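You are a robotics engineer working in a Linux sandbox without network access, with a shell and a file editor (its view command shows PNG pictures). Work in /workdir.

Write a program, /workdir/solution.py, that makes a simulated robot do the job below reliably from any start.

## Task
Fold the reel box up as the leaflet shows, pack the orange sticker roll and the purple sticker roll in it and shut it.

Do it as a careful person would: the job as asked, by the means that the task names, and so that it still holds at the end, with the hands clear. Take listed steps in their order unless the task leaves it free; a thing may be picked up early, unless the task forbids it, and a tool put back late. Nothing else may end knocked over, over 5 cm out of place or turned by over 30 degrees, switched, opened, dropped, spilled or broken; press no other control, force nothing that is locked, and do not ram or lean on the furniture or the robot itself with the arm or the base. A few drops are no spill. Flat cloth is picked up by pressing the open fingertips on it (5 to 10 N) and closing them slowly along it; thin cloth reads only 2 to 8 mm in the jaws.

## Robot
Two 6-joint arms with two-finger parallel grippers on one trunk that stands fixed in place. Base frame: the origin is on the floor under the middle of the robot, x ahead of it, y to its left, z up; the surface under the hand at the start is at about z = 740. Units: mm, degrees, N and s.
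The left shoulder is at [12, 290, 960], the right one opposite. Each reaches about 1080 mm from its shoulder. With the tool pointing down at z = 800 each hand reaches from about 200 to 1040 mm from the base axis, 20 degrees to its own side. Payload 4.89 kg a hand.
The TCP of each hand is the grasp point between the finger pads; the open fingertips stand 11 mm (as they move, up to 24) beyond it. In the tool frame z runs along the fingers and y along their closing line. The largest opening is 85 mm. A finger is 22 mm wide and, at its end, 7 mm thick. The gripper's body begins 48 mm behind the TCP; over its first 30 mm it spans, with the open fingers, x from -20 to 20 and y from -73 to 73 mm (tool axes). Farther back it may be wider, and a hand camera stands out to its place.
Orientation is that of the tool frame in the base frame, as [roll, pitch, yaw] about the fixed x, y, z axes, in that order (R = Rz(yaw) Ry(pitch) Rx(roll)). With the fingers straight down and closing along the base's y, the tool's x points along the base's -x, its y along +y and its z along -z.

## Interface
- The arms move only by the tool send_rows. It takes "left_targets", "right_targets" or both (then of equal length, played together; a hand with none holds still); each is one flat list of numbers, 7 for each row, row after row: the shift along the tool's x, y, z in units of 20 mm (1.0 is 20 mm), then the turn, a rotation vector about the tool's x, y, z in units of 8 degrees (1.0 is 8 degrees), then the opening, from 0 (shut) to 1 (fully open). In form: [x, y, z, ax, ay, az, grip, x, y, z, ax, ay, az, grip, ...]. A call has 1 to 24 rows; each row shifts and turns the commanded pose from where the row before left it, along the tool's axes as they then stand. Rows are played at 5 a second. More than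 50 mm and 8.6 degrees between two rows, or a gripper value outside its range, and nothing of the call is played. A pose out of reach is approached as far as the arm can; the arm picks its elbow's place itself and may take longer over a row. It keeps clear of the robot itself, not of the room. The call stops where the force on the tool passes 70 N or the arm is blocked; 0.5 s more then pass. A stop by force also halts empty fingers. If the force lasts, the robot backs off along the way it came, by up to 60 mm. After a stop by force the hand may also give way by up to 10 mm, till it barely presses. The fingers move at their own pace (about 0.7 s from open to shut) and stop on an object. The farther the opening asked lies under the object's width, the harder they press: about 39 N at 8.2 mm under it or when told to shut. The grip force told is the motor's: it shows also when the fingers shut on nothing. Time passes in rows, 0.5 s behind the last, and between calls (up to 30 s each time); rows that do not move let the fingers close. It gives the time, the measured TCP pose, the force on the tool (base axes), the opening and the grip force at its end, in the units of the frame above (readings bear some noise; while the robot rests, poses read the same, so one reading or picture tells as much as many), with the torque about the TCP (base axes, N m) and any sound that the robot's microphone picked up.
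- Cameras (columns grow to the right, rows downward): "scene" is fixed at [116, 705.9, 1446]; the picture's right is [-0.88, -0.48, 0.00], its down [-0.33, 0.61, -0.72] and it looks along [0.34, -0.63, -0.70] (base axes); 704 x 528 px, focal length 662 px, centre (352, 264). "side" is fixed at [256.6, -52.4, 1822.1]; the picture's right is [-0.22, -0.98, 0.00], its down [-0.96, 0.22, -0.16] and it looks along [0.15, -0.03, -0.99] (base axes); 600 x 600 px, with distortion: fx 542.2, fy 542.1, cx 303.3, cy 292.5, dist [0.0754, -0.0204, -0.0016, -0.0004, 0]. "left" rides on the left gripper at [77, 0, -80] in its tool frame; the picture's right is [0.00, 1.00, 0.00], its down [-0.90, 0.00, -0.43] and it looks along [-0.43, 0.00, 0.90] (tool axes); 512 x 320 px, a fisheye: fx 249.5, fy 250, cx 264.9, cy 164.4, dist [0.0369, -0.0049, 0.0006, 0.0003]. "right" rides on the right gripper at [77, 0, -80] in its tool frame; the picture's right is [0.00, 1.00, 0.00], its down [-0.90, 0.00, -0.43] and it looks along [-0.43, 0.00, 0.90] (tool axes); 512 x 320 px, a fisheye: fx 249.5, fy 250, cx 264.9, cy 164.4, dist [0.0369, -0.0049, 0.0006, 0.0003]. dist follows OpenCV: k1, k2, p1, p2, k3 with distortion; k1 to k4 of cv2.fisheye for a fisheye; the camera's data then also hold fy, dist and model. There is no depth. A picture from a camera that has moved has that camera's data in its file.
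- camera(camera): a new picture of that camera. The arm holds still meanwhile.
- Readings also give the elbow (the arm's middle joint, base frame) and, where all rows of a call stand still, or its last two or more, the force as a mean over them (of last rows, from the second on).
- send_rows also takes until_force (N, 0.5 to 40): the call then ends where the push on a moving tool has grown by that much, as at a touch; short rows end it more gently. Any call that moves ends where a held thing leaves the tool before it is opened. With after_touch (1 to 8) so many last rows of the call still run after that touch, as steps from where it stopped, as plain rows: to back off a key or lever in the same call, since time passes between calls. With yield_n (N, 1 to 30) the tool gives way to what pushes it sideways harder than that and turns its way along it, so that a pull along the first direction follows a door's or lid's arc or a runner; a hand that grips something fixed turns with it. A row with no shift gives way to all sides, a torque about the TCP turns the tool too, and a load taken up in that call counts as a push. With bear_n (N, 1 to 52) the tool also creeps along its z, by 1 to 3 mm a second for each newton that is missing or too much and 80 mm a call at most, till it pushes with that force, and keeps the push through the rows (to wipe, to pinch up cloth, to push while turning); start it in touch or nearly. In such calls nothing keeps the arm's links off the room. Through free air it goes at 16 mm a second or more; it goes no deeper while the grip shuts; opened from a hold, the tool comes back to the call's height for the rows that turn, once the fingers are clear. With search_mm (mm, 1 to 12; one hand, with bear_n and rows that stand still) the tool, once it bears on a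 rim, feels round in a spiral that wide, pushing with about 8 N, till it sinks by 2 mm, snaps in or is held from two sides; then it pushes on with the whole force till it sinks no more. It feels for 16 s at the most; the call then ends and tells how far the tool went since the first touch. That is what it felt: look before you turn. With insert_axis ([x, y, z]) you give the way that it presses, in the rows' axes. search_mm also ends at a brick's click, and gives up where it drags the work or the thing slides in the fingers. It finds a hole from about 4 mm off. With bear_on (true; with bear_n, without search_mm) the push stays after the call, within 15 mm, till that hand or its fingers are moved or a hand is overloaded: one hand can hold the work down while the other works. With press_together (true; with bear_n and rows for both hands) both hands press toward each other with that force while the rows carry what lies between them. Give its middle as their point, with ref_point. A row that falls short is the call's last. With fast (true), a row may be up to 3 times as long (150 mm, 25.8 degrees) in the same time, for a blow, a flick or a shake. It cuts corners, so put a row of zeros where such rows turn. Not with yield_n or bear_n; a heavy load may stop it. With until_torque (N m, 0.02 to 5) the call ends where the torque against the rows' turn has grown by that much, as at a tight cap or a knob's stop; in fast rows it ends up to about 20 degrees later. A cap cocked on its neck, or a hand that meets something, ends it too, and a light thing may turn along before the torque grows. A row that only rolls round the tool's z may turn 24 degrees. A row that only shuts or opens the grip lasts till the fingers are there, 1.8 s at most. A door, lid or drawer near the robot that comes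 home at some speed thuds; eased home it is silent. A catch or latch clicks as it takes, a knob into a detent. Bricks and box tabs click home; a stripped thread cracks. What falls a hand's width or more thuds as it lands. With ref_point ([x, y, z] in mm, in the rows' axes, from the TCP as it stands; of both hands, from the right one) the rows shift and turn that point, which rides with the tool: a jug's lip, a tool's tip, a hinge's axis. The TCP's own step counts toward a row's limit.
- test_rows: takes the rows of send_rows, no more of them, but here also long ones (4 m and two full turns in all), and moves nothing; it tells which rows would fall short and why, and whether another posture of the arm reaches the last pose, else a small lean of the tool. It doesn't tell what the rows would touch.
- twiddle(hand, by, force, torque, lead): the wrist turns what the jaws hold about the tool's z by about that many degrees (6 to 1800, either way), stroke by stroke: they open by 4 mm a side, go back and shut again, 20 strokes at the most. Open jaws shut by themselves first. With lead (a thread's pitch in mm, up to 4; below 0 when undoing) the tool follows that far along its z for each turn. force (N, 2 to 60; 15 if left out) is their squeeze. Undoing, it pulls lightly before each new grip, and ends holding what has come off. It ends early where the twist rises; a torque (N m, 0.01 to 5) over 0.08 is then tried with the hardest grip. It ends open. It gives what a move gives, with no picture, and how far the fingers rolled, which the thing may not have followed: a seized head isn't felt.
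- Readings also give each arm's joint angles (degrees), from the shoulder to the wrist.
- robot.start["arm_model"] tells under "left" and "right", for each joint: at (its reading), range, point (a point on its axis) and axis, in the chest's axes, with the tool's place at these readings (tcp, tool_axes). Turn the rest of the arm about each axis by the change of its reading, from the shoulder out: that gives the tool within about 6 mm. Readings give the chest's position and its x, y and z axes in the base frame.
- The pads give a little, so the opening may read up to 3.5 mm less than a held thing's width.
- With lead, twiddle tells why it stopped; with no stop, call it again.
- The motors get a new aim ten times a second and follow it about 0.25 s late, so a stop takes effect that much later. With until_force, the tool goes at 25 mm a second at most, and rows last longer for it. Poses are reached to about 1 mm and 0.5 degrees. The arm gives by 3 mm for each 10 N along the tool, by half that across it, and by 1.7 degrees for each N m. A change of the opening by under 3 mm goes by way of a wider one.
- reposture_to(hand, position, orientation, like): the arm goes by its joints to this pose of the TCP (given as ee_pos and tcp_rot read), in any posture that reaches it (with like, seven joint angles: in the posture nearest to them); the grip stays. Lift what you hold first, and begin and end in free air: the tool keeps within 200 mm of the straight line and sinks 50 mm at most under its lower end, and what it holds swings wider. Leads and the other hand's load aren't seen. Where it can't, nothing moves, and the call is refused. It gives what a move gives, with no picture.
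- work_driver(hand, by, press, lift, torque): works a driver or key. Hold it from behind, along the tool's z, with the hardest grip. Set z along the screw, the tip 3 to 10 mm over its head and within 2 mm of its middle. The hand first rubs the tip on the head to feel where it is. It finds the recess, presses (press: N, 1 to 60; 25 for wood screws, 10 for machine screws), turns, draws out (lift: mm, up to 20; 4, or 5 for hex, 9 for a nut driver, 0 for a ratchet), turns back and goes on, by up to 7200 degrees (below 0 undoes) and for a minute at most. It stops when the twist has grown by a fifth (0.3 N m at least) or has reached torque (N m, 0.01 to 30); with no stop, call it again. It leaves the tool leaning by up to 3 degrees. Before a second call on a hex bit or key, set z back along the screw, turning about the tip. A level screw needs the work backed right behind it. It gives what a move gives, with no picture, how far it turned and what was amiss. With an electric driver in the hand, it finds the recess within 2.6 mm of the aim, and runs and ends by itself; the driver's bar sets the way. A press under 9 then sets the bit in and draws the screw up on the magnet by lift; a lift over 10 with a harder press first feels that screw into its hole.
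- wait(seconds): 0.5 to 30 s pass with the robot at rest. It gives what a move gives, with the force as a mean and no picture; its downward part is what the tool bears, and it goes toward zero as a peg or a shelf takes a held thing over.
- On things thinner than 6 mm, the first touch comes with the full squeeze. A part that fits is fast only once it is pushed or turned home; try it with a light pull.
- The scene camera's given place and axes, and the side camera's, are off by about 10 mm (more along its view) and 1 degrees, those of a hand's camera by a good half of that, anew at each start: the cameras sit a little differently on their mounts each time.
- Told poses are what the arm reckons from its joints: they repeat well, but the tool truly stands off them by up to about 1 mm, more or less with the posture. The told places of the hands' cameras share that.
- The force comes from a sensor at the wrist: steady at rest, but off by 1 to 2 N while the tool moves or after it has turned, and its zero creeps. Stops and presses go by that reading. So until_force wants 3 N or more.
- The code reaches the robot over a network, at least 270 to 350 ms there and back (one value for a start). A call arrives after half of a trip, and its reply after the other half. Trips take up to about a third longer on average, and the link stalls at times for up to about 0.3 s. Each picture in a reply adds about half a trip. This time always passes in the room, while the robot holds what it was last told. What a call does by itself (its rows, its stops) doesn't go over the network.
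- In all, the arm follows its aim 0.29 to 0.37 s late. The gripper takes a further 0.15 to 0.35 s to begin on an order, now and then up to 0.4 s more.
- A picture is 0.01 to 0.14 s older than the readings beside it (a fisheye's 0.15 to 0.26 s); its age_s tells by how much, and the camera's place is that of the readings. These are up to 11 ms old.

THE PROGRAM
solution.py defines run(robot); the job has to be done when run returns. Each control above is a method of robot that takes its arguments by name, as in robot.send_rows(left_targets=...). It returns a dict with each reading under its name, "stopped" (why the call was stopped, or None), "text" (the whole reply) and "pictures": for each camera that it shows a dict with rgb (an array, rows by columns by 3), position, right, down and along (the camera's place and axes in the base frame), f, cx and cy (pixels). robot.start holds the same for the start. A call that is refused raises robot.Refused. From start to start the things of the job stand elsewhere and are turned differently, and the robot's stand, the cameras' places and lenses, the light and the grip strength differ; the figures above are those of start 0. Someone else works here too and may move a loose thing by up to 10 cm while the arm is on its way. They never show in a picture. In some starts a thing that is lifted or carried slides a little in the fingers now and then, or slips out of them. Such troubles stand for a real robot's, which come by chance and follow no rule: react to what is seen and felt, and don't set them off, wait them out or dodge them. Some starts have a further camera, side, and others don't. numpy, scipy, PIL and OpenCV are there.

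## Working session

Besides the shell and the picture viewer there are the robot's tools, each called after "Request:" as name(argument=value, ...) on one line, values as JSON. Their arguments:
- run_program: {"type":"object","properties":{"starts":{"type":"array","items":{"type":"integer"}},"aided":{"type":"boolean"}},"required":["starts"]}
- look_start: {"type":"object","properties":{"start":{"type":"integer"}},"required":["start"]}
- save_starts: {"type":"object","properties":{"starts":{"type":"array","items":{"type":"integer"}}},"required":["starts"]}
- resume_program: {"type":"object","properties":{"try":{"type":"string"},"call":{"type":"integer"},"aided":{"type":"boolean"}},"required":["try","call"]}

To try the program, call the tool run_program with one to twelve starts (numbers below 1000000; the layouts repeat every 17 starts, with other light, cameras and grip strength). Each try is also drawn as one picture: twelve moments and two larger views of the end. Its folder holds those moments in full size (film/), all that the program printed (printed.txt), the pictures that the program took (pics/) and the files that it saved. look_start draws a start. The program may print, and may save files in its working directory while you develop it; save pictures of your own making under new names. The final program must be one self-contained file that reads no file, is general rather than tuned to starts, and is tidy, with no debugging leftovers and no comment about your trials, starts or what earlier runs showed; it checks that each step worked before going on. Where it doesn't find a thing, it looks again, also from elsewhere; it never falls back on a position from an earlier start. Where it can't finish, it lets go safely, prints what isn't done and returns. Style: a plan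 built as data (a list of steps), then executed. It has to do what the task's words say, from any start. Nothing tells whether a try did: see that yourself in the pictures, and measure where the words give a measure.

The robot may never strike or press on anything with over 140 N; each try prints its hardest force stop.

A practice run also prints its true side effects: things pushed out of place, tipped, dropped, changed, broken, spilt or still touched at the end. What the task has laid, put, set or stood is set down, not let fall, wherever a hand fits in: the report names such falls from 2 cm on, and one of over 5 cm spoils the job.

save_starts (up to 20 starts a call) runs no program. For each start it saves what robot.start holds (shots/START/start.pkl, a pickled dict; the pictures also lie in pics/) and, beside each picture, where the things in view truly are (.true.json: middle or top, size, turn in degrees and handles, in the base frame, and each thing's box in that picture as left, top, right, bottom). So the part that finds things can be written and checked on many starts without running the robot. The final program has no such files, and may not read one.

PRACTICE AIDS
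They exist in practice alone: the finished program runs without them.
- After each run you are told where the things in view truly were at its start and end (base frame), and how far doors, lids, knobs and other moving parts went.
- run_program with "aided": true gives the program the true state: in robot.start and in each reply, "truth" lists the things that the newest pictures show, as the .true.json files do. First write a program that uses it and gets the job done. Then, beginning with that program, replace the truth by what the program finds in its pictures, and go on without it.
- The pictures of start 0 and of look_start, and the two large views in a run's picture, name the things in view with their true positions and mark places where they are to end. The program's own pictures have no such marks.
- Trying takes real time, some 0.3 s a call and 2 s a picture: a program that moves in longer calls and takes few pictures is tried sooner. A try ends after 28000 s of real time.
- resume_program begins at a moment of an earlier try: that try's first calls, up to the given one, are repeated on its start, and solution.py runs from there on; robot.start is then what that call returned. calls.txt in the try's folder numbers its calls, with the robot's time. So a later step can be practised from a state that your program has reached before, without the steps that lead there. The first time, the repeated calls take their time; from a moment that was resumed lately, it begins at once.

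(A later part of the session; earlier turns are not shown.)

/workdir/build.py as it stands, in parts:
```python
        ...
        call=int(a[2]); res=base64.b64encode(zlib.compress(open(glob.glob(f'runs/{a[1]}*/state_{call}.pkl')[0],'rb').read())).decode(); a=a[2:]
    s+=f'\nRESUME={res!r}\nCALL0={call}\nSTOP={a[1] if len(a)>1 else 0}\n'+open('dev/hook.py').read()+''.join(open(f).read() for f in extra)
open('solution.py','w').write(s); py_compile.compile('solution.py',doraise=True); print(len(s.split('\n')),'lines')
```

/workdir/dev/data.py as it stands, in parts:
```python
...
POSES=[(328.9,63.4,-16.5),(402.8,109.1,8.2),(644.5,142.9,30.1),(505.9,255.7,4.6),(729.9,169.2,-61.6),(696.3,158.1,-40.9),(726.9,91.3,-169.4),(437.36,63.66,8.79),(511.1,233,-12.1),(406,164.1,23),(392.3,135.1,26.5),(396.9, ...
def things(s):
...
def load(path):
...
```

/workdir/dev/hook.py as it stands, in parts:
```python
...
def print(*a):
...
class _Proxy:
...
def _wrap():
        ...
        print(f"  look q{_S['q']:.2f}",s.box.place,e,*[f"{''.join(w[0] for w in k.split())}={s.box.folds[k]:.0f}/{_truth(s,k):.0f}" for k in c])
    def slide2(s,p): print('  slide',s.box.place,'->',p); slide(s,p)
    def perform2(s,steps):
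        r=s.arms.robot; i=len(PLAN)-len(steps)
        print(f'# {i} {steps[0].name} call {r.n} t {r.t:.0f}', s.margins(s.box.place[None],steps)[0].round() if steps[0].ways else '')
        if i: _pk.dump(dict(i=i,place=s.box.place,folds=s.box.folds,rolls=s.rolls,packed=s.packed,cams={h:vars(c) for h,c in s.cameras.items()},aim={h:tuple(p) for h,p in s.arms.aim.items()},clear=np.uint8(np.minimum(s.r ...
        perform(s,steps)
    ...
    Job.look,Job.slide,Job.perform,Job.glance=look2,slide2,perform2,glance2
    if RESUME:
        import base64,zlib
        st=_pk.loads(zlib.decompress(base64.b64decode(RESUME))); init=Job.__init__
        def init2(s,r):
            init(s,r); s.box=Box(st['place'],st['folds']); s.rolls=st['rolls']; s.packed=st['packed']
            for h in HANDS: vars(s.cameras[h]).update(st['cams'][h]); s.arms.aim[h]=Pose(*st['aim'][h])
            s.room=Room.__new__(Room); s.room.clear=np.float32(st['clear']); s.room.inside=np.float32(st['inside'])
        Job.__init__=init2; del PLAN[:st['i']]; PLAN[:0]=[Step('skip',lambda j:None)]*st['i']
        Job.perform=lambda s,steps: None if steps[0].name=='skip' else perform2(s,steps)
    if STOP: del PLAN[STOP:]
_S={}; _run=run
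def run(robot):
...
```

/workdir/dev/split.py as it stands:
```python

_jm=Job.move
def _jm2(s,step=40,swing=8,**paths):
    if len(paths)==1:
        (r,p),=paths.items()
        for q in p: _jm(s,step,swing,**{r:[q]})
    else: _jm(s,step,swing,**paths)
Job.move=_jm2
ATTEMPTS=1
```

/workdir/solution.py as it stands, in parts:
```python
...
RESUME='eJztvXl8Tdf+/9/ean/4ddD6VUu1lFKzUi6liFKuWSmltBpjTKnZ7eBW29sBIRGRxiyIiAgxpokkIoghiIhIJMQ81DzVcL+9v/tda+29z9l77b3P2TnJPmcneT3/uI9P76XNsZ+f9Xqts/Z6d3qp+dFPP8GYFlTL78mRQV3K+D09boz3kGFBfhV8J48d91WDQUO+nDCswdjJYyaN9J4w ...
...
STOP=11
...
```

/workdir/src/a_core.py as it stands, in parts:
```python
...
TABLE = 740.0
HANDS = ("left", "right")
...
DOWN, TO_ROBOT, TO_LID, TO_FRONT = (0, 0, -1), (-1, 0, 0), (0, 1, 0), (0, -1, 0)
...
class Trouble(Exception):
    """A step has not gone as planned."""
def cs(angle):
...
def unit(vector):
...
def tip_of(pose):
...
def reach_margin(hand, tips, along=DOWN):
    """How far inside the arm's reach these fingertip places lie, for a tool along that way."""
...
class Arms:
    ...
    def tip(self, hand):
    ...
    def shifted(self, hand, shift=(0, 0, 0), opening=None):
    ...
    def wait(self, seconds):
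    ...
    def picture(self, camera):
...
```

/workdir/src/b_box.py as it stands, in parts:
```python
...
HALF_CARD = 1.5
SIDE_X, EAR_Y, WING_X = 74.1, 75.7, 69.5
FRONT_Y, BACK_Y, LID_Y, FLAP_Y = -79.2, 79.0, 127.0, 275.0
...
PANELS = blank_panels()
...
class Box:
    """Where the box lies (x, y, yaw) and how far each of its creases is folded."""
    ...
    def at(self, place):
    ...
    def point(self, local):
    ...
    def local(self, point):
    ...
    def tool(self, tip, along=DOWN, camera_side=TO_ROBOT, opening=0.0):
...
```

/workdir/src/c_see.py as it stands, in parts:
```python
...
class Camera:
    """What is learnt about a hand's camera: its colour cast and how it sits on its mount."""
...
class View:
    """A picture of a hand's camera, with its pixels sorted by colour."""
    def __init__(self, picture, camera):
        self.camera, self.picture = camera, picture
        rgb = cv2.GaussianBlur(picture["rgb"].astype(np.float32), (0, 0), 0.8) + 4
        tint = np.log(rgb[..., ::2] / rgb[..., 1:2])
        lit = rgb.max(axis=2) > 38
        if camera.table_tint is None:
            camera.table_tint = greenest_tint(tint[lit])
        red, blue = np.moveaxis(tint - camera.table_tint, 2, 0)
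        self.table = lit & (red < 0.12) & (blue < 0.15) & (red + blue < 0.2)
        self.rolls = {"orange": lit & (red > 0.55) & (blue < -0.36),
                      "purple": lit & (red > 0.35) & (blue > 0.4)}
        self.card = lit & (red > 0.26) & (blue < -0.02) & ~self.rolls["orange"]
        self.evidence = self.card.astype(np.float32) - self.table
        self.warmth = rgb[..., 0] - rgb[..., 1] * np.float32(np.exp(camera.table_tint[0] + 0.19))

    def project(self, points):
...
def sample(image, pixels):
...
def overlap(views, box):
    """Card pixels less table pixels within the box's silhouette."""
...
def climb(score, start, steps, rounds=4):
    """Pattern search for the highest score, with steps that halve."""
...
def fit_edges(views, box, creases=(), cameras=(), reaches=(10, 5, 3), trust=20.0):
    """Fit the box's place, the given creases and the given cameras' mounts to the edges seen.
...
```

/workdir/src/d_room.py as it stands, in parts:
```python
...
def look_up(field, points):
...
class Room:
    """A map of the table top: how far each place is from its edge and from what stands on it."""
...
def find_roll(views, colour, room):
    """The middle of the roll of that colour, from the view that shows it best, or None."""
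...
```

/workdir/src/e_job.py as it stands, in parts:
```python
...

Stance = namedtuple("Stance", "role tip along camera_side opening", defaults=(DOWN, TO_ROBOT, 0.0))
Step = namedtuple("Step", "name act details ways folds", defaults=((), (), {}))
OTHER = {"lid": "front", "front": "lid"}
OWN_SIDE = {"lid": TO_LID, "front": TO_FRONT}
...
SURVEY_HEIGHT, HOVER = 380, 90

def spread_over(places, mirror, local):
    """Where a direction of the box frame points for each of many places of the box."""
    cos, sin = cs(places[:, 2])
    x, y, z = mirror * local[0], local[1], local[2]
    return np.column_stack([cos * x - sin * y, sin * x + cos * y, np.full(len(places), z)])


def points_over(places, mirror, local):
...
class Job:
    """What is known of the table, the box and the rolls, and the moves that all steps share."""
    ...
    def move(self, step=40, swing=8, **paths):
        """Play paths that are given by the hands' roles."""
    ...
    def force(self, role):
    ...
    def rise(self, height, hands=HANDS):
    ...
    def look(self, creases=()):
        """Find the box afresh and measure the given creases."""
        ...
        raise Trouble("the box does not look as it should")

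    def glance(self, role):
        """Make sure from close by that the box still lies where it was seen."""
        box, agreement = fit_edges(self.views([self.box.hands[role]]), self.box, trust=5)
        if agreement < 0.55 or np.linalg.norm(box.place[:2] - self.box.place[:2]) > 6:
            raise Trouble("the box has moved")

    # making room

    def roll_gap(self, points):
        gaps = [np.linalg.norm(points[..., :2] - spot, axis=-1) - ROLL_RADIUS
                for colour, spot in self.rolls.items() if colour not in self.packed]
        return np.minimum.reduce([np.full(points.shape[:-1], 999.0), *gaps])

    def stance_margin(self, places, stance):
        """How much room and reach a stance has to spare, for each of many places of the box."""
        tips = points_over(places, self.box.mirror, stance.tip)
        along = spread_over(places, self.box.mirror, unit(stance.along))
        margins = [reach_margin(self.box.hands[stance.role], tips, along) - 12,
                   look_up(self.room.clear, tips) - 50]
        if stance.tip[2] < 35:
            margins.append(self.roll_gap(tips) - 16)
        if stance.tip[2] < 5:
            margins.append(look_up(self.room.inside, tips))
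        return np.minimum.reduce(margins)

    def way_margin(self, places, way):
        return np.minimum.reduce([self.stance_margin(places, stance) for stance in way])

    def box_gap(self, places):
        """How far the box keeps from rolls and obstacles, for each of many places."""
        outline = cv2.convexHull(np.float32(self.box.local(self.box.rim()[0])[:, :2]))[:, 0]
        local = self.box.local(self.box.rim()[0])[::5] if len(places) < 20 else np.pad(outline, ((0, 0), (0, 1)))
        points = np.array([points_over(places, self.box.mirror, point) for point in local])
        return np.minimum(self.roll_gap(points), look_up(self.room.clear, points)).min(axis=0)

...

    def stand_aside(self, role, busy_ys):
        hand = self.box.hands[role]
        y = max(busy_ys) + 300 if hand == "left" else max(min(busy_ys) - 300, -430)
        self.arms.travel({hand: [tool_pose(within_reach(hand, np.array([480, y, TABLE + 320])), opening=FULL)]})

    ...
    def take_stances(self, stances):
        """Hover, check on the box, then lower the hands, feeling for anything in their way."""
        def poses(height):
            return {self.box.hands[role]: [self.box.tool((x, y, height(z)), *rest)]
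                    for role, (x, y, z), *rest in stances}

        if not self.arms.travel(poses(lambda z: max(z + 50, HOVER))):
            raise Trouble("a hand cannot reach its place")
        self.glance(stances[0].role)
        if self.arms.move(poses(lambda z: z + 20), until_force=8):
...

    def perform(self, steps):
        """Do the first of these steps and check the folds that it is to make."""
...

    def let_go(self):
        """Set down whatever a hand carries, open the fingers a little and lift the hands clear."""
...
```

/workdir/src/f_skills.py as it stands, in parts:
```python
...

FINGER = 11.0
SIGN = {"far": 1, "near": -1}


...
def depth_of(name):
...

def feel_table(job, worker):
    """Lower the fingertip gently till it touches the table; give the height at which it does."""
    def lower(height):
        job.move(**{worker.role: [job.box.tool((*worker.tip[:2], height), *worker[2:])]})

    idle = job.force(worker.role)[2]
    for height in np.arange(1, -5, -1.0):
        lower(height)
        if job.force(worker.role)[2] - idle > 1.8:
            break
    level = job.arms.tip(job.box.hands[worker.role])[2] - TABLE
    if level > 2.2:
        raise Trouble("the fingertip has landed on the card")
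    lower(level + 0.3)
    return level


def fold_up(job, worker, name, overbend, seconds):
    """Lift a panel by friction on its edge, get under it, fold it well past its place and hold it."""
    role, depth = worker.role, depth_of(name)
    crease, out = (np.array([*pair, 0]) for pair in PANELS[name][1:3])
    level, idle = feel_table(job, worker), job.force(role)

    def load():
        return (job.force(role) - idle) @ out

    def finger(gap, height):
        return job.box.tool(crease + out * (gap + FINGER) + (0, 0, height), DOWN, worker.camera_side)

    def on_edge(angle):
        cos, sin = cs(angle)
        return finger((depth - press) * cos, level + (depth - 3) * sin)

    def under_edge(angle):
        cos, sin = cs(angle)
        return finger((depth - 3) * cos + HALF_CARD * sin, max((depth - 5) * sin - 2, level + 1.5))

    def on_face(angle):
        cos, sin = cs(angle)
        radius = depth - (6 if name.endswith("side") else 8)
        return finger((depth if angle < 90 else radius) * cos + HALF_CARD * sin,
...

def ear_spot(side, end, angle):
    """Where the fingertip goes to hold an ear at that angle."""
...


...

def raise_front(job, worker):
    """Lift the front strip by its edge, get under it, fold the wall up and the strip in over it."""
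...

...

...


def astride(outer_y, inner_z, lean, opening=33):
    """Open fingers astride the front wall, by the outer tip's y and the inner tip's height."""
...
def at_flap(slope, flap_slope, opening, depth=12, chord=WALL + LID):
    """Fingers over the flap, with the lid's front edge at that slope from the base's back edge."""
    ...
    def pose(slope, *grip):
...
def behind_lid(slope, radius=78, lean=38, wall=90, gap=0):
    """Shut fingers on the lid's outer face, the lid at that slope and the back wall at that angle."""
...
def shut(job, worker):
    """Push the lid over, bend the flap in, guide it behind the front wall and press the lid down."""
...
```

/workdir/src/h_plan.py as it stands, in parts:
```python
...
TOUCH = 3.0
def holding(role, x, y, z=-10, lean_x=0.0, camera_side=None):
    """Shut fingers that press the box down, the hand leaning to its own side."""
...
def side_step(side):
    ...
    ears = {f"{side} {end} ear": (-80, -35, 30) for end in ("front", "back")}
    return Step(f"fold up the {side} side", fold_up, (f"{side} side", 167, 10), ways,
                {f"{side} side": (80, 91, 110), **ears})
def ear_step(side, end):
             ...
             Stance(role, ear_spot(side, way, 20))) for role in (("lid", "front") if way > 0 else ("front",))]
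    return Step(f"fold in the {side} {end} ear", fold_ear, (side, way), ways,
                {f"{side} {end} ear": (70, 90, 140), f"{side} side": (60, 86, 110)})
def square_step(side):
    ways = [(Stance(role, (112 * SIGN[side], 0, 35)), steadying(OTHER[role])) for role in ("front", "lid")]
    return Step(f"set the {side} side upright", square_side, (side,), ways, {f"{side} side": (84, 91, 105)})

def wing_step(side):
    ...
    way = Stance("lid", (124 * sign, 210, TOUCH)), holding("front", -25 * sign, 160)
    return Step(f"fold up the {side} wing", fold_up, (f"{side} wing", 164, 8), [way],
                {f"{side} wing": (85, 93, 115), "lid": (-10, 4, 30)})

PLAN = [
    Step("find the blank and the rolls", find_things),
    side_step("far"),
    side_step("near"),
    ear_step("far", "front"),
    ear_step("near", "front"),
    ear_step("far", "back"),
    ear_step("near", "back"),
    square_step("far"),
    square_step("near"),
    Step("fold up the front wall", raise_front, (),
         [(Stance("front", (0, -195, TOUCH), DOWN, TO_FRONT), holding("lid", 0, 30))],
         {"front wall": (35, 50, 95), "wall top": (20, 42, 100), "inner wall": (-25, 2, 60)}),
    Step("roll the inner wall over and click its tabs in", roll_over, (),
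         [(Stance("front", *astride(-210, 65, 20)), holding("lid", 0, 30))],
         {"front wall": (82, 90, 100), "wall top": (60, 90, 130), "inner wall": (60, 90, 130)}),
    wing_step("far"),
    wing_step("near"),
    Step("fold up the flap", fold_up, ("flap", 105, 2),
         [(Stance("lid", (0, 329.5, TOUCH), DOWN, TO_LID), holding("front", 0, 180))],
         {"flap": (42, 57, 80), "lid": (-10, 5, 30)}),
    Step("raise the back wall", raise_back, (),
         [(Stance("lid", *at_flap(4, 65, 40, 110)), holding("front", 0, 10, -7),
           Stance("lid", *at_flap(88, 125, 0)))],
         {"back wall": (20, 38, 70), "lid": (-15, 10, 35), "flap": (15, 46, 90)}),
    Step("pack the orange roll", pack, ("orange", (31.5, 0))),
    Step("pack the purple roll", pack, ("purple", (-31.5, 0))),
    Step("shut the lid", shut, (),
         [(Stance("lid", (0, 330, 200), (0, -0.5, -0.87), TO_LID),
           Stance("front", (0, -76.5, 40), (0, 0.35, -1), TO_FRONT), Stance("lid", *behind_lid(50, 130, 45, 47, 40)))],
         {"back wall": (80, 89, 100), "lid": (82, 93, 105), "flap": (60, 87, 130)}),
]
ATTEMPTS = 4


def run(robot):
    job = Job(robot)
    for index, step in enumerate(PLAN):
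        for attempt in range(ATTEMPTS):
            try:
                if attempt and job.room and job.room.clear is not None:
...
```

```bash
cd /workdir && ls runs/040_start4/pics | tail -50 | grep png | tr '\n' ' '; sed -n '409,450p' runs/040_start4/calls.txt | cut -c1-110; cat mont.py; cat /tmp/t4.py; cat dev/data.py
```

```text
472_right.png 478_right.png 481_right.png 485_left.png 486_right.png 491_right.png 494_right.png 498_left.png 499_right.png 504_right.png 508_right.png 513_right.png 520_left.png 521_right.png 526_right.png 529_right.png 535_right.png 542_left.png 543_right.png 553_left.png 554_right.png 564_left.png 565_right.png 576_left.png 577_right.png 409 907.9 s camera
410 912.7 s send_rows
411 914.1 s wait
412 917.0 s send_rows
413 918.4 s wait
414 918.7 s camera
415 920.5 s send_rows
416 924.8 s send_rows
417 926.1 s wait
418 926.5 s camera
419 927.0 s camera
420 931.6 s send_rows
421 933.0 s wait
422 935.9 s send_rows
423 937.2 s wait
424 937.6 s camera
425 939.3 s send_rows
426 940.7 s wait
427 941.0 s camera
428 943.4 s send_rows
429 947.7 s send_rows
430 949.1 s wait
431 949.4 s camera
432 949.9 s camera
433 954.6 s send_rows
434 955.9 s wait
435 958.9 s send_rows
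436 960.2 s wait
437 960.6 s camera
438 962.3 s send_rows
439 963.6 s wait
440 964.0 s camera
441 966.4 s send_rows
442 970.7 s send_rows
443 972.0 s wait
444 972.4 s camera
445 972.9 s camera
446 977.6 s send_rows
447 979.0 s wait
448 981.9 s send_rows
449 983.2 s wait
450 983.5 s camera
import sys
from PIL import Image, ImageDraw
def mont(files,out,cols,scale=1.0,labels=None):
    ims=[Image.open(f).convert('RGB') for f in files]
    ims=[i.resize((int(i.width*scale),int(i.height*scale)),Image.LANCZOS) for i in ims]
    w=max(i.width for i in ims);h=max(i.height for i in ims)
    rows=(len(ims)+cols-1)//cols
    M=Image.new('RGB',(w*cols,h*rows))
    d=ImageDraw.Draw(M)
    for k,i in enumerate(ims):
        M.paste(i,((k%cols)*w,(k//cols)*h))
        d.text(((k%cols)*w+3,(k//cols)*h+3),labels[k] if labels else files[k][-28:],fill=(255,255,0))
    M.save(out)
if __name__=='__main__':
    mont(sys.argv[4:],sys.argv[1],int(sys.argv[2]),float(sys.argv[3]))
import sys,time; sys.path.insert(0,'/workdir/dev')
from data import *
exec(''.join(open(f'/workdir/src/{f}.py').read() for f in ('a_core','b_box','c_see','d_room')))
np.set_printoptions(precision=1,suppress=True,linewidth=200)
def views(d):
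    C={h:Camera() for h in HANDS}
    return C,[View(load(f),C[f.split('_')[-1][:-4]]) for f in sorted(glob.glob(d+'/pics/*.png')) if '/000_' not in f]
def draw(R,b,rolls):
    im=np.zeros(R.top.shape+(3,),np.uint8); im[R.top>0]=(60,120,60); im[R.unknown>0]=(90,90,90); im[R.card>0]=(80,140,190); im[R.clear==0]=(0,0,200)
    for p in b.rim()[0]: cv2.circle(im,tuple(np.int32((p[:2]-CORNER)[::-1]/CELL).tolist()),0,(255,255,255))
    for p in rolls:
        if p is not None: cv2.circle(im,tuple(np.int32((p-CORNER)[::-1]/CELL).tolist()),9,(255,0,255))
    return im[::-1,::-1].copy()
if __name__=='__main__':
  for d,s in (('031_start11',11),('032_start0',0),('032_start6',6),('032_start4',4)):
    C,V=views('/workdir/runs/'+d); t=time.time(); V=V[:4]
    R=Room(V); t1=time.time(); b=find_box(V,Box((0,0,0)),R); t2=time.time(); R.mark_obstacles(b)
    b2,q=fit_edges(V,b,cameras=list(C.values()),reaches=(14,10,6,3,3))
    rolls=[find_roll(V,c,R) for c in ('orange','purple')]
    print(s,b.place-POSES[s],b2.place-POSES[s],q,rolls,[a['centre'][:2] for a in things(s) if a['name']=='sticker roll'],t1-t,t2-t1,time.time()-t2)
    cv2.imwrite(f'/tmp/m{s}.png',draw(R,b2,rolls))
import json,glob,pickle,numpy as np,cv2
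POSES=[(328.9,63.4,-16.5),(402.8,109.1,8.2),(644.5,142.9,30.1),(505.9,255.7,4.6),(729.9,169.2,-61.6),(696.3,158.1,-40.9),(726.9,91.3,-169.4),(437.36,63.66,8.79),(511.1,233,-12.1),(406,164.1,23),(392.3,135.1,26.5),(396.9,117.7,-9.5),(433,136.1,-18.3),(349.4,149.8,-12.2),(408.6,241.9,-14.2),(426.7,147.3,-7.9),(401.8,170.1,-24.6)]
def things(s):
    T={}
    for f in glob.glob(f'/workdir/shots/{s}/pics/*.true.json'):
        for a in json.load(open(f))['things']: T[(a['name'],tuple(a.get('centre',a.get('top'))))]=a
    return list(T.values())
def load(path):
    c=json.load(open(path[:-4]+'.json')); c={k:(np.array(v) if isinstance(v,list) else v) for k,v in c.items()}
    c['rgb']=cv2.imread(path)[:,:,::-1].copy(); return c
```

```bash
cd /workdir && ls runs/040_start4/pics | grep png | tail -36 | head -14 | tr '\n' ' '; python3 mont.py /tmp/m.png 3 0.9 $(ls runs/040_start4/pics/*.png | tail -36 | head -15); grep -o '"name": "sticker roll"[^}]*' -r runs/040_start4/pics/*.true.json 2>/dev/null | tail -3
```

```text
411_left.png 429_left.png 430_right.png 436_right.png 443_left.png 444_right.png 447_left.png 461_left.png 462_right.png 467_right.png 471_left.png 472_right.png 478_right.png 481_right.png 
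```

View /tmp/m.png

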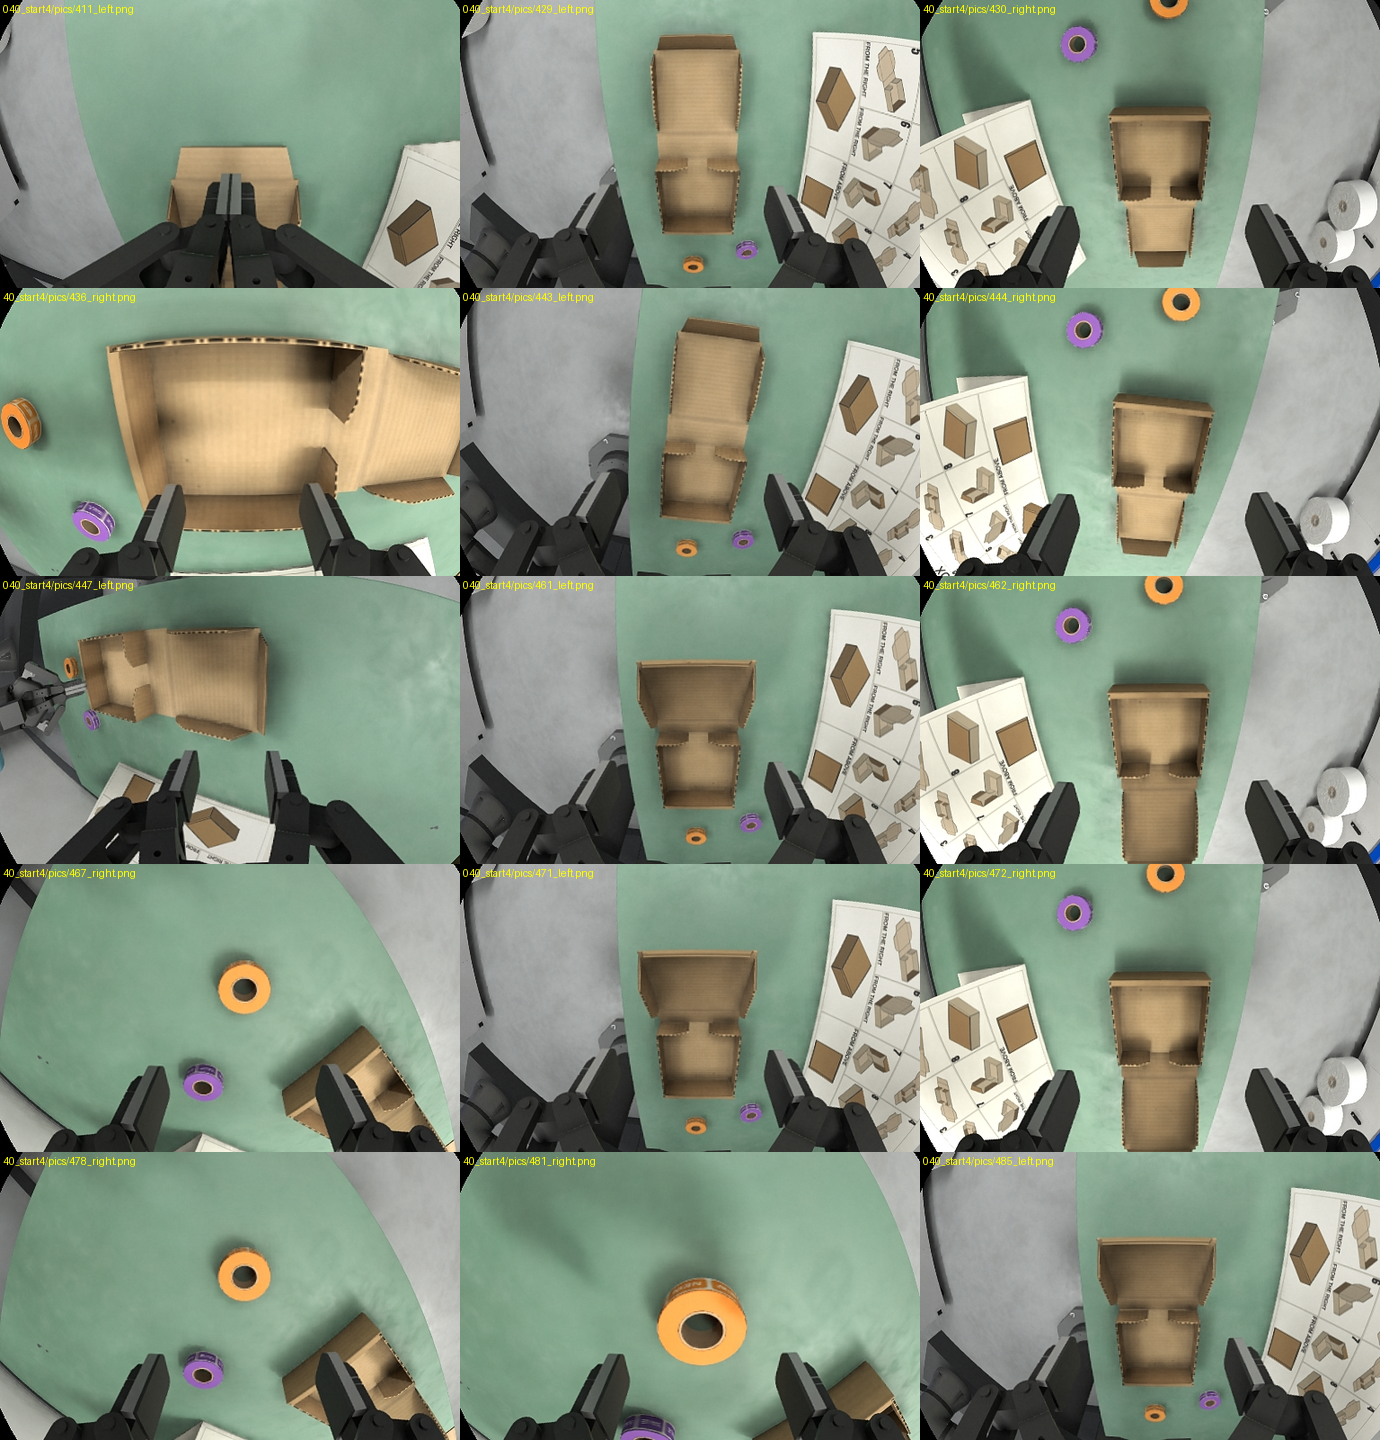

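```bash
cd /workdir && cat > /tmp/t5.py <<'EOF'
import sys,time; sys.path.insert(0,'/workdir/dev')
from data import *
exec(''.join(open(f'/workdir/src/{f}.py').read() for f in ('a_core','b_box','c_see','d_room')))
np.set_printoptions(precision=1,suppress=True,linewidth=200)
st=pickle.load(open('runs/040_start4/state_409.pkl','rb'))
C={h:Camera() for h in HANDS}
for h in HANDS: vars(C[h]).update(st['cams'][h])
R=Room.__new__(Room); R.inside=np.float32(st['inside']); print(st['rolls'],[c.table_tint for c in C.values()])
ims=[]
for f in sorted(glob.glob('runs/040_start4/pics/*.png')):
    n=int(f.split('/')[-1][:3])
    if 461<=n<=508:
        v=View(load(f),C[f.split('_')[-1][:-4]]); print(f[-13:],[find_roll([v],c,R) for c in ('orange','purple')])
        if n in (467,478,481,494):
            im=v.picture['rgb'].copy(); im[v.rolls['orange']]=(255,0,0); im[v.rolls['purple']]=(0,0,255); ims.append(im[...,::-1])
cv2.imwrite('/tmp/m.png',np.vstack([np.hstack(ims[:2]),np.hstack(ims[2:])]))
EOF
python3 /tmp/t5.py
```

```text
{'orange': array([494.2, -58.3]), 'purple': array([ 637.9, -110.1])} [array([-0.2, -0.1], dtype=float32), array([-0.2, -0.2], dtype=float32)]
/461_left.png [array([494.2, -58.3]), array([ 634.9, -113.8])]
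462_right.png [array([499.7, -50.8]), array([ 637.9, -110.1])]
467_right.png [None, array([ 639.8, -109.3])]
/471_left.png [array([494.3, -58.6]), array([ 634.8, -114.3])]
472_right.png [array([499.6, -50.8]), array([ 638.2, -110.1])]
478_right.png [array([499.3, -54.3]), array([ 640.1, -109.7])]
481_right.png [None, array([ 626.6, -109.1])]
/485_left.png [array([494.6, -57.1]), array([ 634.2, -114.4])]
486_right.png [array([500.1, -50.1]), array([ 638.3, -109.9])]
491_right.png [array([499.7, -53.7]), array([ 639.5, -109.4])]
494_right.png [None, array([ 627.7, -109.8])]
/498_left.png [array([495. , -57.3]), array([ 634.8, -113.6])]
499_right.png [array([500.9, -50.4]), array([ 637.9, -110.1])]
504_right.png [array([499.8, -53.8]), array([ 639.7, -109.7])]
508_right.png [array([499. , -54.7]), array([ 627.1, -109.1])]
```

View /tmp/m.png

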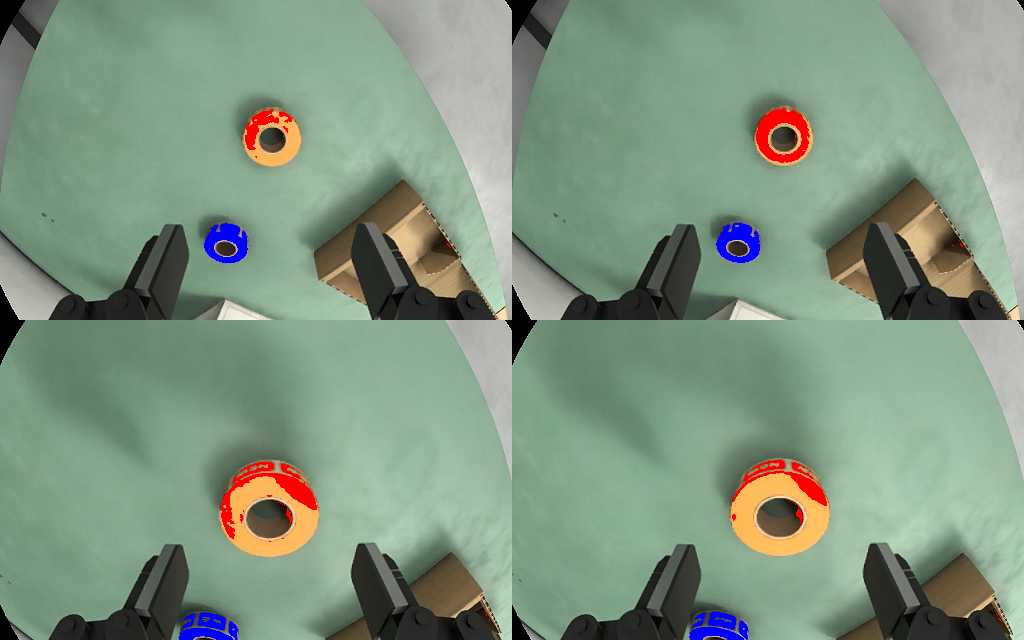

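```bash
cd /workdir && cat > /tmp/t6.py <<'EOF'
import sys,time; sys.path.insert(0,'/workdir/dev')
from data import *
exec(''.join(open(f'/workdir/src/{f}.py').read() for f in ('a_core','b_box','c_see','d_room')))
np.set_printoptions(precision=2,suppress=True,linewidth=200)
ring=np.array([[19*np.cos(a),19*np.sin(a),0] for a in np.linspace(0,6.28,40)])
def stats(v,pts):
    rgb=cv2.GaussianBlur(v.picture['rgb'].astype(np.float32),(0,0),.8)+4
    px=v.project(pts); ok=(px[:,0]>2)&(px[:,0]<509)&(px[:,1]>2)&(px[:,1]<317)
    if ok.mean()<.9: return None
    c=np.array([sample(np.ascontiguousarray(rgb[...,k]),px[ok][None])[0] for k in range(3)]).T
    t=np.log(c[:,::2]/c[:,1:2])-v.camera.table_tint
    return np.median(c,0).round(),np.median(t,0)
for s in list(range(17))+list(range(100,120)):
    out=[]
    for h in HANDS:
        f=f'shots/{s}/pics/000_{h}.png'
        v=View(load(f),Camera())
        for a in things(s):
            if a['name']=='sticker roll':
                r=stats(v,ring+[*a['centre'][:2],760])
                if r and r[1][1]<-.1: out.append(f'O{r[0]}{r[1]}')
        b=Box(POSES[s%17]); r=stats(v,b.point(ring*3+[0,0,3]))
        if r and r[1][0]>.2: out.append(f'C{r[0]}{r[1]}')
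    print(s,*out)
st=pickle.load(open('runs/040_start4/state_409.pkl','rb'))
C={h:Camera() for h in HANDS}
for h in HANDS: vars(C[h]).update(st['cams'][h])
for n in (467,478,481,508):
    v=View(load(f'runs/040_start4/pics/{n}_right.png'),C['right']); print(n,stats(v,ring+[499,-54,760]))
EOF
python3 /tmp/t6.py
```

```text
0 O[191. 109.  45.][ 0.75 -0.67] O[175. 109.  59.][ 0.63 -0.43]
1 O[127.  81.  42.][ 0.65 -0.47] O[150.  91.  47.][ 0.62 -0.37]
2 O[210. 131.  66.][ 0.72 -0.57] C[174. 152. 115.][ 0.4  -0.14] O[163. 110.  58.][ 0.69 -0.5 ] C[150. 135. 104.][ 0.41 -0.14]
3 O[138. 127.  76.][ 0.47 -0.25] C[188. 154. 112.][ 0.37 -0.15] O[156. 101.  59.][ 0.59 -0.41] C[182. 146. 108.][ 0.38 -0.13]
4 O[153. 151.  97.][ 0.45 -0.24] C[200. 172. 132.][ 0.37 -0.12] C[231. 199. 150.][ 0.37 -0.13]
5 O[215. 158.  79.][ 0.57 -0.39] C[201. 167. 123.][ 0.4  -0.13] O[246. 152.  70.][ 0.68 -0.59] C[194. 162. 117.][ 0.39 -0.13]
6 O[144.  95.  49.][ 0.72 -0.52] C[148. 134. 105.][ 0.4  -0.15] O[ 81. 100.  67.][ 0.42 -0.2 ] C[137. 129. 105.][ 0.39 -0.14]
7 O[193. 120.  61.][ 0.67 -0.56]
8 O[224. 129.  57.][ 0.69 -0.61] C[177. 142. 100.][ 0.36 -0.16] C[156. 128.  89.][ 0.39 -0.14]
9
10 O[154. 116.  64.][ 0.6  -0.37] O[210. 126.  62.][ 0.74 -0.62]
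11
12 C[169. 148. 116.][ 0.39 -0.14]
13
14 C[177. 153. 117.][ 0.39 -0.14]
15 C[174. 154. 119.][ 0.38 -0.14]
16 O[173. 117.  66.][ 0.58 -0.42]
100 O[247. 153.  74.][ 0.69 -0.58] C[194. 165. 124.][ 0.38 -0.14]
101
102 O[ 83. 101.  67.][ 0.36 -0.11]
103 O[230. 145.  72.][ 0.63 -0.54] O[251. 148.  67.][ 0.68 -0.6 ]
104 O[211. 142.  75.][ 0.63 -0.53] C[197. 174. 137.][ 0.36 -0.13] O[165. 124.  71.][ 0.51 -0.3 ] C[195. 168. 132.][ 0.39 -0.12]
105 O[124.  86.  45.][ 0.62 -0.4 ] C[156. 132. 100.][ 0.38 -0.14] O[166. 102.  48.][ 0.75 -0.63] C[162. 144. 111.][ 0.39 -0.14]
106 O[208. 148.  80.][ 0.6  -0.39] C[198. 169. 129.][ 0.4  -0.13] O[152. 131.  76.][ 0.48 -0.24] C[180. 154. 117.][ 0.38 -0.14]
107 C[148. 126. 101.][ 0.41 -0.14] O[228. 148.  82.][ 0.66 -0.48] C[167. 142. 111.][ 0.39 -0.14]
108 O[144. 115.  71.][ 0.52 -0.3 ] C[190. 164. 124.][ 0.37 -0.15] O[191. 119.  58.][ 0.71 -0.56] C[162. 140. 104.][ 0.38 -0.14]
109
110 O[ 99. 102.  60.][ 0.4  -0.23] C[206. 180. 141.][ 0.36 -0.14] C[163. 136. 105.][ 0.39 -0.12]
111 O[178. 113.  55.][ 0.63 -0.43]
112 O[224. 138.  63.][ 0.66 -0.61]
113 O[195. 123.  64.][ 0.63 -0.46]
114
115
116
117 O[204. 129.  63.][ 0.72 -0.59] C[186. 164. 128.][ 0.38 -0.13] C[189. 166. 126.][ 0.38 -0.13]
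118
119 O[146.  96.  50.][ 0.65 -0.46] O[211. 125.  63.][ 0.68 -0.49]
467 (array([259., 185.,  94.], dtype=float32), array([ 0.55, -0.52], dtype=float32))
478 (array([259., 181.,  92.], dtype=float32), array([ 0.57, -0.52], dtype=float32))
481 (array([259., 188.,  95.], dtype=float32), array([ 0.53, -0.53], dtype=float32))
508 (array([259., 181.,  91.], dtype=float32), array([ 0.57, -0.53], dtype=float32))
```

```bash
cd /workdir && python3 - <<'EOF'
s=open('src/c_see.py').read()
s=s.replace('''        red, blue = np.moveaxis(tint - camera.table_tint, 2, 0)
''','''        red, blue = np.moveaxis(tint - camera.table_tint, 2, 0)
        red = np.where(rgb[..., 0] > 253, np.maximum(red, 0.6), red)
''')
open('src/c_see.py','w').write(s)

s=open('src/e_job.py').read()
s=s.replace('''Stance = namedtuple("Stance", "role tip along camera_side opening", defaults=(DOWN, TO_ROBOT, 0.0))
Step = namedtuple("Step", "name act details ways folds", defaults=((), (), {}))
''','''Stance = namedtuple("Stance", "role tip along camera_side opening", defaults=(DOWN, TO_ROBOT, 0.0))
Step = namedtuple("Step", "stage name act details ways folds", defaults=((), (), {}))
''')
a=s.index('    def glance(self, role):'); b=s.index('    # making room')
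s=s[:a]+'''    def glance(self, role):
        """Make sure from close by that the box still lies where it was seen."""
        views = self.views([self.box.hands[role]])
        box, agreement = fit_edges(views, self.box, trust=5)
        if agreement < 0.6:
            box = box.at(climb(lambda place: overlap(views, box.at(place)), box.place, (24, 24, 6))[0])
        if np.linalg.norm((box.place - self.box.place) * (1, 1, 2)) > 7:
            raise Trouble("the box has moved")

'''+s[b:]
a=s.index('    def stance_margin('); b=s.index('    def way_margin(')
s=s[:a]+'''    def stance_margin(self, places, stance):
        """How much room and reach a stance has to spare, for each of many places of the box."""
        hand, height = self.box.hands[stance.role], stance.tip[2]
        tips = points_over(places, self.box.mirror, stance.tip)
        along = spread_over(places, self.box.mirror, unit(stance.along))
        margins = [reach_margin(hand, tips, along) - 12,
                   reach_margin(hand, tips + (0, 0, hover_over(height) - height), along) - 12,
                   look_up(self.room.clear, tips) - 50]
        if height < 35:
            margins.append(self.roll_gap(tips) - 16)
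        if height < 5:
            margins.append(look_up(self.room.inside, tips))
        return np.minimum.reduce(margins)

'''+s[b:]
s=s.replace('''def spread_over(''','''def hover_over(height):
    return max(height + 20, HOVER)


def spread_over(''',1)
a=s.index('    def box_gap('); b=s.index('    def stand_aside(')
s=s[:a]+'''    def margin(self, step, places=None):
        places = self.box.place[None] if places is None else places
        return np.maximum.reduce([self.way_margin(places, way) for way in step.ways])

    def box_gap(self, places):
        """How far the box keeps from rolls and obstacles over all these places."""
        rim = self.box.local(self.box.rim()[0])[::3]
        points = np.array([self.box.at(place).point(rim) for place in places])
        return np.minimum(self.roll_gap(points), look_up(self.room.clear, points)).min()

    def handles(self):
        """The stances in which a hand can pinch a side that stands up."""
        return [Stance(role, (sign * (SIDE_X + 30 * cos), 0, 30), (-sign * cos, 0, -sin), OWN_SIDE[role], 26)
                for side, sign in SIGN.items() if self.box.folds[f"{side} side"] > 75
                for cos, sin in [cs(self.box.folds[f"{side} side"])] for role in OTHER]

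    def best_move(self, steps):
        """The handle and the place, with a free way to it, at which most steps ahead have room."""
        places = self.box.place + np.mgrid[-240:241:10, -240:241:10, -45:46:5].reshape(3, -1).T
        places = places[(self.box.mirror * cs(places[:, 2])[0] > 0.4) & (look_up(self.room.inside, places) > 90)]
        handles = [handle for handle in self.handles() if self.stance_margin(self.box.place[None], handle) > -8]
        if not handles:
            return None, self.box.place
        grips = np.array([self.stance_margin(places, handle) for handle in handles])
        margins = np.minimum.accumulate([self.margin(step, places) for step in steps if step.ways])
        effort = np.linalg.norm((places - self.box.place) * (1, 1, 3), axis=1)
        merit = (np.clip(margins + 4, 0, 16).sum(axis=0) + 4 * np.minimum(margins[0], 12) - effort / 30
                 + 20 * np.minimum(grips.max(axis=0), 0))
        least_gap = min(self.box_gap([self.box.place]) - 2, 12)
        for i in np.argsort(-merit)[:4000]:
            if self.box_gap([places[i]]) >= least_gap and \\
                    self.box_gap(np.linspace(self.box.place, places[i], 9)) >= least_gap:
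                return handles[np.argmax(np.minimum(grips[:, i], 30))], places[i]
        return None, self.box.place

    def make_room(self, steps):
        """Move the box to a better place if the next step has no room where it lies."""
        for _ in range(3):
            here = self.margin(steps[0])
            if here >= 0:
                return
            handle, place = self.best_move(steps)
            if handle is None or self.margin(steps[0], place[None]) < here + 3:
                return
            self.slide(handle, place)

    def slide(self, handle, place):
        """Pinch a side and draw the box along the table."""
        def poses(places, opening):
            return {handle.role: [self.box.at(spot).tool(*handle[1:4], opening) for spot in places]}

        self.stand_aside(OTHER[handle.role], (self.box.place[1], place[1]))
        self.take_stances([handle])
        self.move(**poses([self.box.place] * 5, 0))
        self.move(12, 3, **poses(np.linspace(self.box.place, place, 5), 0))
        self.box = self.box.at(place)
        self.move(**poses([place] * 5, handle.opening))
        self.rise(HOVER)
        self.look()

'''+s[b:]
s=s.replace("poses(lambda z: max(z + 50, HOVER))","poses(hover_over)")
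s=s.replace('''    def perform(self, steps):''','''    def bear_down(self, role, force):
        """Make a hand that presses on the box do so with about this force."""
        hand = self.box.hands[role]
        sunk = self.arms.tip(hand)[2] - tip_of(self.arms.aim[hand])[2]
        lift = np.clip(sunk * (1 - force / max(self.arms.force(hand)[2], 10)), -10, 10)
        self.move(6, **{role: [self.arms.shifted(hand, (0, 0, lift))]})

    def perform(self, steps):''')
s=s.replace('''OTHER = {"lid"''','''SIGN = {"far": 1, "near": -1}
OTHER = {"lid"''')
open('src/e_job.py','w').write(s)

s=open('src/f_skills.py').read()
s=s.replace('SIGN = {"far": 1, "near": -1}\n','')
a=s.index('def feel_table('); b=s.index('def ear_spot(')
s=s[:a]+'''def feel_table(job, worker):
    """Lower the fingertip gently till it touches the table; give the height at which it does."""
    def lower(height):
        job.move(**{worker.role: [job.box.tool((*worker.tip[:2], height), *worker[2:])]})

    idle = job.force(worker.role)[2]
    for height in np.arange(1, -5, -1.0):
        lower(height)
        if job.force(worker.role)[2] - idle > 1.8:
            break
    level = job.arms.tip(job.box.hands[worker.role])[2] - TABLE
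    if level > 2.2:
        raise Trouble("the fingertip has landed on the card")
    lower(level + 0.3)
    return level


def lift_edge(job, worker, out, pose, force):
    """Press the fingertip against a flat panel's edge and take the edge up by friction.

    pose gives the tool for an angle of the panel and a depth of the press.  Tells whether
    the edge has stayed on the finger.
    """
    role, idle, press = worker.role, job.force(worker.role), -1.0

    def load():
        return (job.force(role) - idle) @ out

    job.bear_down(OTHER[role], 45)
    while press < 15 and load() < force - 2:
        press += min((force + 1 - load()) / 2.5, 3.5)
        job.move(2, **{role: [pose(0, press)]})
    job.move(**{role: [pose(angle, press) for angle in (*range(6, 55, 6), *[54] * 4)]})
    return load() > 2.5


def fold_up(job, worker, name, overbend, seconds):
    """Lift a panel by its edge, get under it, fold it well past its place and hold it there."""
    role, depth = worker.role, depth_of(name)
    crease, out = (np.array([*pair, 0]) for pair in PANELS[name][1:3])

    def finger(gap, height):
        return job.box.tool(crease + out * (gap + FINGER) + (0, 0, height), DOWN, worker.camera_side)

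    def on_edge(angle, press):
        cos, sin = cs(angle)
        return finger((depth - press) * cos, level + (depth - 4) * sin)

    def under_edge(angle):
        cos, sin = cs(angle)
        return finger((depth - 3) * cos + HALF_CARD * sin, max((depth - 5) * sin - 2, level + 1.5))

    def on_face(angle):
        cos, sin = cs(angle)
        radius = depth - (6 if name.endswith("side") else 8)
        return finger((depth if angle < 90 else radius) * cos + HALF_CARD * sin,
                      radius * sin + HALF_CARD * (1 - cos))

    level = feel_table(job, worker)
    for _ in range(3 if job.box.folds[name] < 20 else 0):
        lifted = lift_edge(job, worker, out, on_edge, 19)
        job.move(**{role: [finger(depth / 2, depth + 4), finger(depth + 8, depth), finger(depth + 8, 12)]})
        job.move(3, **{role: [finger(depth + 5, level + 1.5)]})
        if lifted:
            break
    job.move(**{role: [under_edge(angle) for angle in range(0, 49, 8)]
                + [on_face(angle) for angle in np.linspace(60, overbend, 14)]})
    job.arms.wait(seconds)
    job.move(**{role: [on_face(angle) for angle in np.linspace(min(overbend, 140), 50, 6)] + [finger(40, HOVER)]})


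'''+s[b:]
a=s.index('def raise_front('); b=s.index('def astride(')
s=s[:a]+'''def lift_front(job, worker):
    """Lift the front wall a little by one of its side edges, where the strip cannot buckle."""
    sign, radius = np.sign(worker.tip[0]), FRONT_Y - worker.tip[1]

    def on_edge(angle, press):
        cos, sin = cs(angle)
        return job.box.tool((sign * (SIDE_X + FINGER - press), FRONT_Y - radius * cos, level + radius * sin))

    level = feel_table(job, worker)
    lift_edge(job, worker, (sign, 0, 0), on_edge, 15)
    job.move(4, front=[on_edge(54, -10)])


def raise_front(job, worker):
    """Wedge the finger under the front strip, fold the wall up and the strip in over it."""
    def finger(gap, height, lean=0):
        cos, sin = cs(lean)
        return job.box.tool((0, FRONT_Y - gap - FINGER * cos, height - FINGER * sin), (0, sin, -cos), TO_FRONT)

    def on_wall(angle):
        cos, sin = cs(angle)
        return finger(42 * cos + HALF_CARD * sin, 42 * sin, np.interp(angle, [65, 95], [WEDGE, 0]))

    job.move(12, front=[finger(46, 16, WEDGE)] + [on_wall(angle) for angle in range(25, 96, 10)])
    job.arms.wait(2)
    job.move(12, front=[finger(1, 66), finger(-12, 68), finger(-25, 60), finger(-25, 52)])
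    job.arms.wait(5)
    job.move(front=[finger(0, 70), finger(30, 70), finger(70, 70), finger(80, 120)])


'''+s[b:]
s=s.replace('FINGER = 11.0\n','FINGER, WEDGE = 11.0, 25.0\n')
open('src/f_skills.py','w').write(s)

s=open('src/h_plan.py').read()
s=s.replace('Step(f"fold up the {side} side"','Step("sides", f"fold up the {side} side"').replace('Step(f"fold in the','Step("ears", f"fold in the').replace('Step(f"set the','Step("squaring", f"set the').replace('Step(f"fold up the {side} wing"','Step("wings", f"fold up the {side} wing"')
a=s.index('PLAN = ['); 
s=s[:a]+'''PLAN = [
    Step("survey", "find the blank and the rolls", find_things),
    side_step("far"),
    side_step("near"),
    ear_step("far", "front"),
    ear_step("near", "front"),
    ear_step("far", "back"),
    ear_step("near", "back"),
    square_step("far"),
    square_step("near"),
    Step("front strip", "lift the front strip off the table", lift_front, (),
         [(Stance("front", (89 * sign, -121, TOUCH)), holding("lid", 0, -15)) for sign in (1, -1)],
         {"front wall": (9, 22, 95)}),
    Step("front wall", "fold up the front wall", raise_front, (),
         [(Stance("front", (0, -200, 8), (0, cs(WEDGE)[1], -cs(WEDGE)[0]), TO_FRONT), holding("lid", 0, 30))],
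         {"front wall": (35, 52, 95), "wall top": (10, 40, 100), "inner wall": (-25, 5, 60)}),
    Step("inner wall", "roll the inner wall over and click its tabs in", roll_over, (),
         [(Stance("front", *astride(-210, 65, 20)), holding("lid", 0, 30))],
         {"front wall": (82, 90, 100), "wall top": (60, 90, 130), "inner wall": (60, 90, 130)}),
    wing_step("far"),
    wing_step("near"),
    Step("flap", "fold up the flap", fold_up, ("flap", 105, 2),
         [(Stance("lid", (0, 329.5, TOUCH), DOWN, TO_LID), holding("front", 0, 180))],
         {"flap": (42, 57, 80), "lid": (-10, 5, 30)}),
    Step("back wall", "raise the back wall", raise_back, (),
         [(Stance("lid", *at_flap(4, 65, 40, 110)), holding("front", 0, 10, -7),
           Stance("lid", *at_flap(88, 125, 0)))],
         {"back wall": (20, 38, 70), "lid": (-15, 10, 35), "flap": (15, 46, 90)}),
    Step("orange", "pack the orange roll", pack, ("orange", (31.5, 0))),
    Step("purple", "pack the purple roll", pack, ("purple", (-31.5, 0))),
    Step("lid", "shut the lid", shut, (),
         [(Stance("lid", (0, 330, 200), (0, -0.5, -0.87), TO_LID),
           Stance("front", (0, -76.5, 40), (0, 0.35, -1), TO_FRONT), Stance("lid", *behind_lid(50, 130, 45, 47, 40)))],
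         {"back wall": (80, 89, 100), "lid": (82, 93, 105), "flap": (60, 87, 130)}),
]
ATTEMPTS = 4


def run(robot):
    """Work through the plan; of the steps of one stage, those that have room go first."""
    job, steps = Job(robot), list(PLAN)
    while steps:
        stage = steps[0].stage
        steps.sort(key=lambda step: -min(job.margin(step)[0], 0) if step.stage == stage and step.ways
                   else 0 if step.stage == stage else np.inf)
        for attempt in range(ATTEMPTS):
            try:
                if attempt and job.room and job.room.clear is not None:
                    job.look(list(steps[0].folds))
                job.perform(steps)
                print("Done:", steps.pop(0).name)
                break
            except (Trouble, robot.Refused) as trouble:
                print(f"Trouble with '{steps[0].name}': {trouble}")
                job.let_go()
        else:
            print("Not done:", "; ".join(step.name for step in steps))
            return
    print("The box is folded, packed and shut.")
'''
open('src/h_plan.py','w').write(s)

s=open('dev/hook.py').read()
s=s.replace("def slide2(s,p): print('  slide',s.box.place,'->',p); slide(s,p)","def slide2(s,h,p): print('  slide',h.role,round(h.tip[0]),s.box.place,'->',p); slide(s,h,p)")
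s=s.replace("s.margins(s.box.place[None],steps)[0].round()","s.margin(steps[0]).round()")
s=s.replace("dict(i=i,","dict(i=i,todo=[x.name for x in steps],")
s=s.replace("Job.__init__=init2; del PLAN[:st['i']]; PLAN[:0]=[Step('skip',lambda j:None)]*st['i']\n        Job.perform=lambda s,steps: None if steps[0].name=='skip' else perform2(s,steps)\n    if STOP: del PLAN[STOP:]",
"""Job.__init__=init2
    if STOP: del PLAN[STOP:]
    _S['n']=len(PLAN)
    if RESUME: PLAN[:]=[x for x in PLAN if x.name in st['todo']] if 'todo' in st else PLAN[st['i']+(st['i']>9):]""")
s=s.replace("i=len(PLAN)-len(steps)","i=_S['n']-len(steps)")
open('dev/hook.py','w').write(s)
EOF
python3 build.py resume 040_start0 174 12 -- dev/verbose.py dev/split.py
```

```text
1317 lines
```

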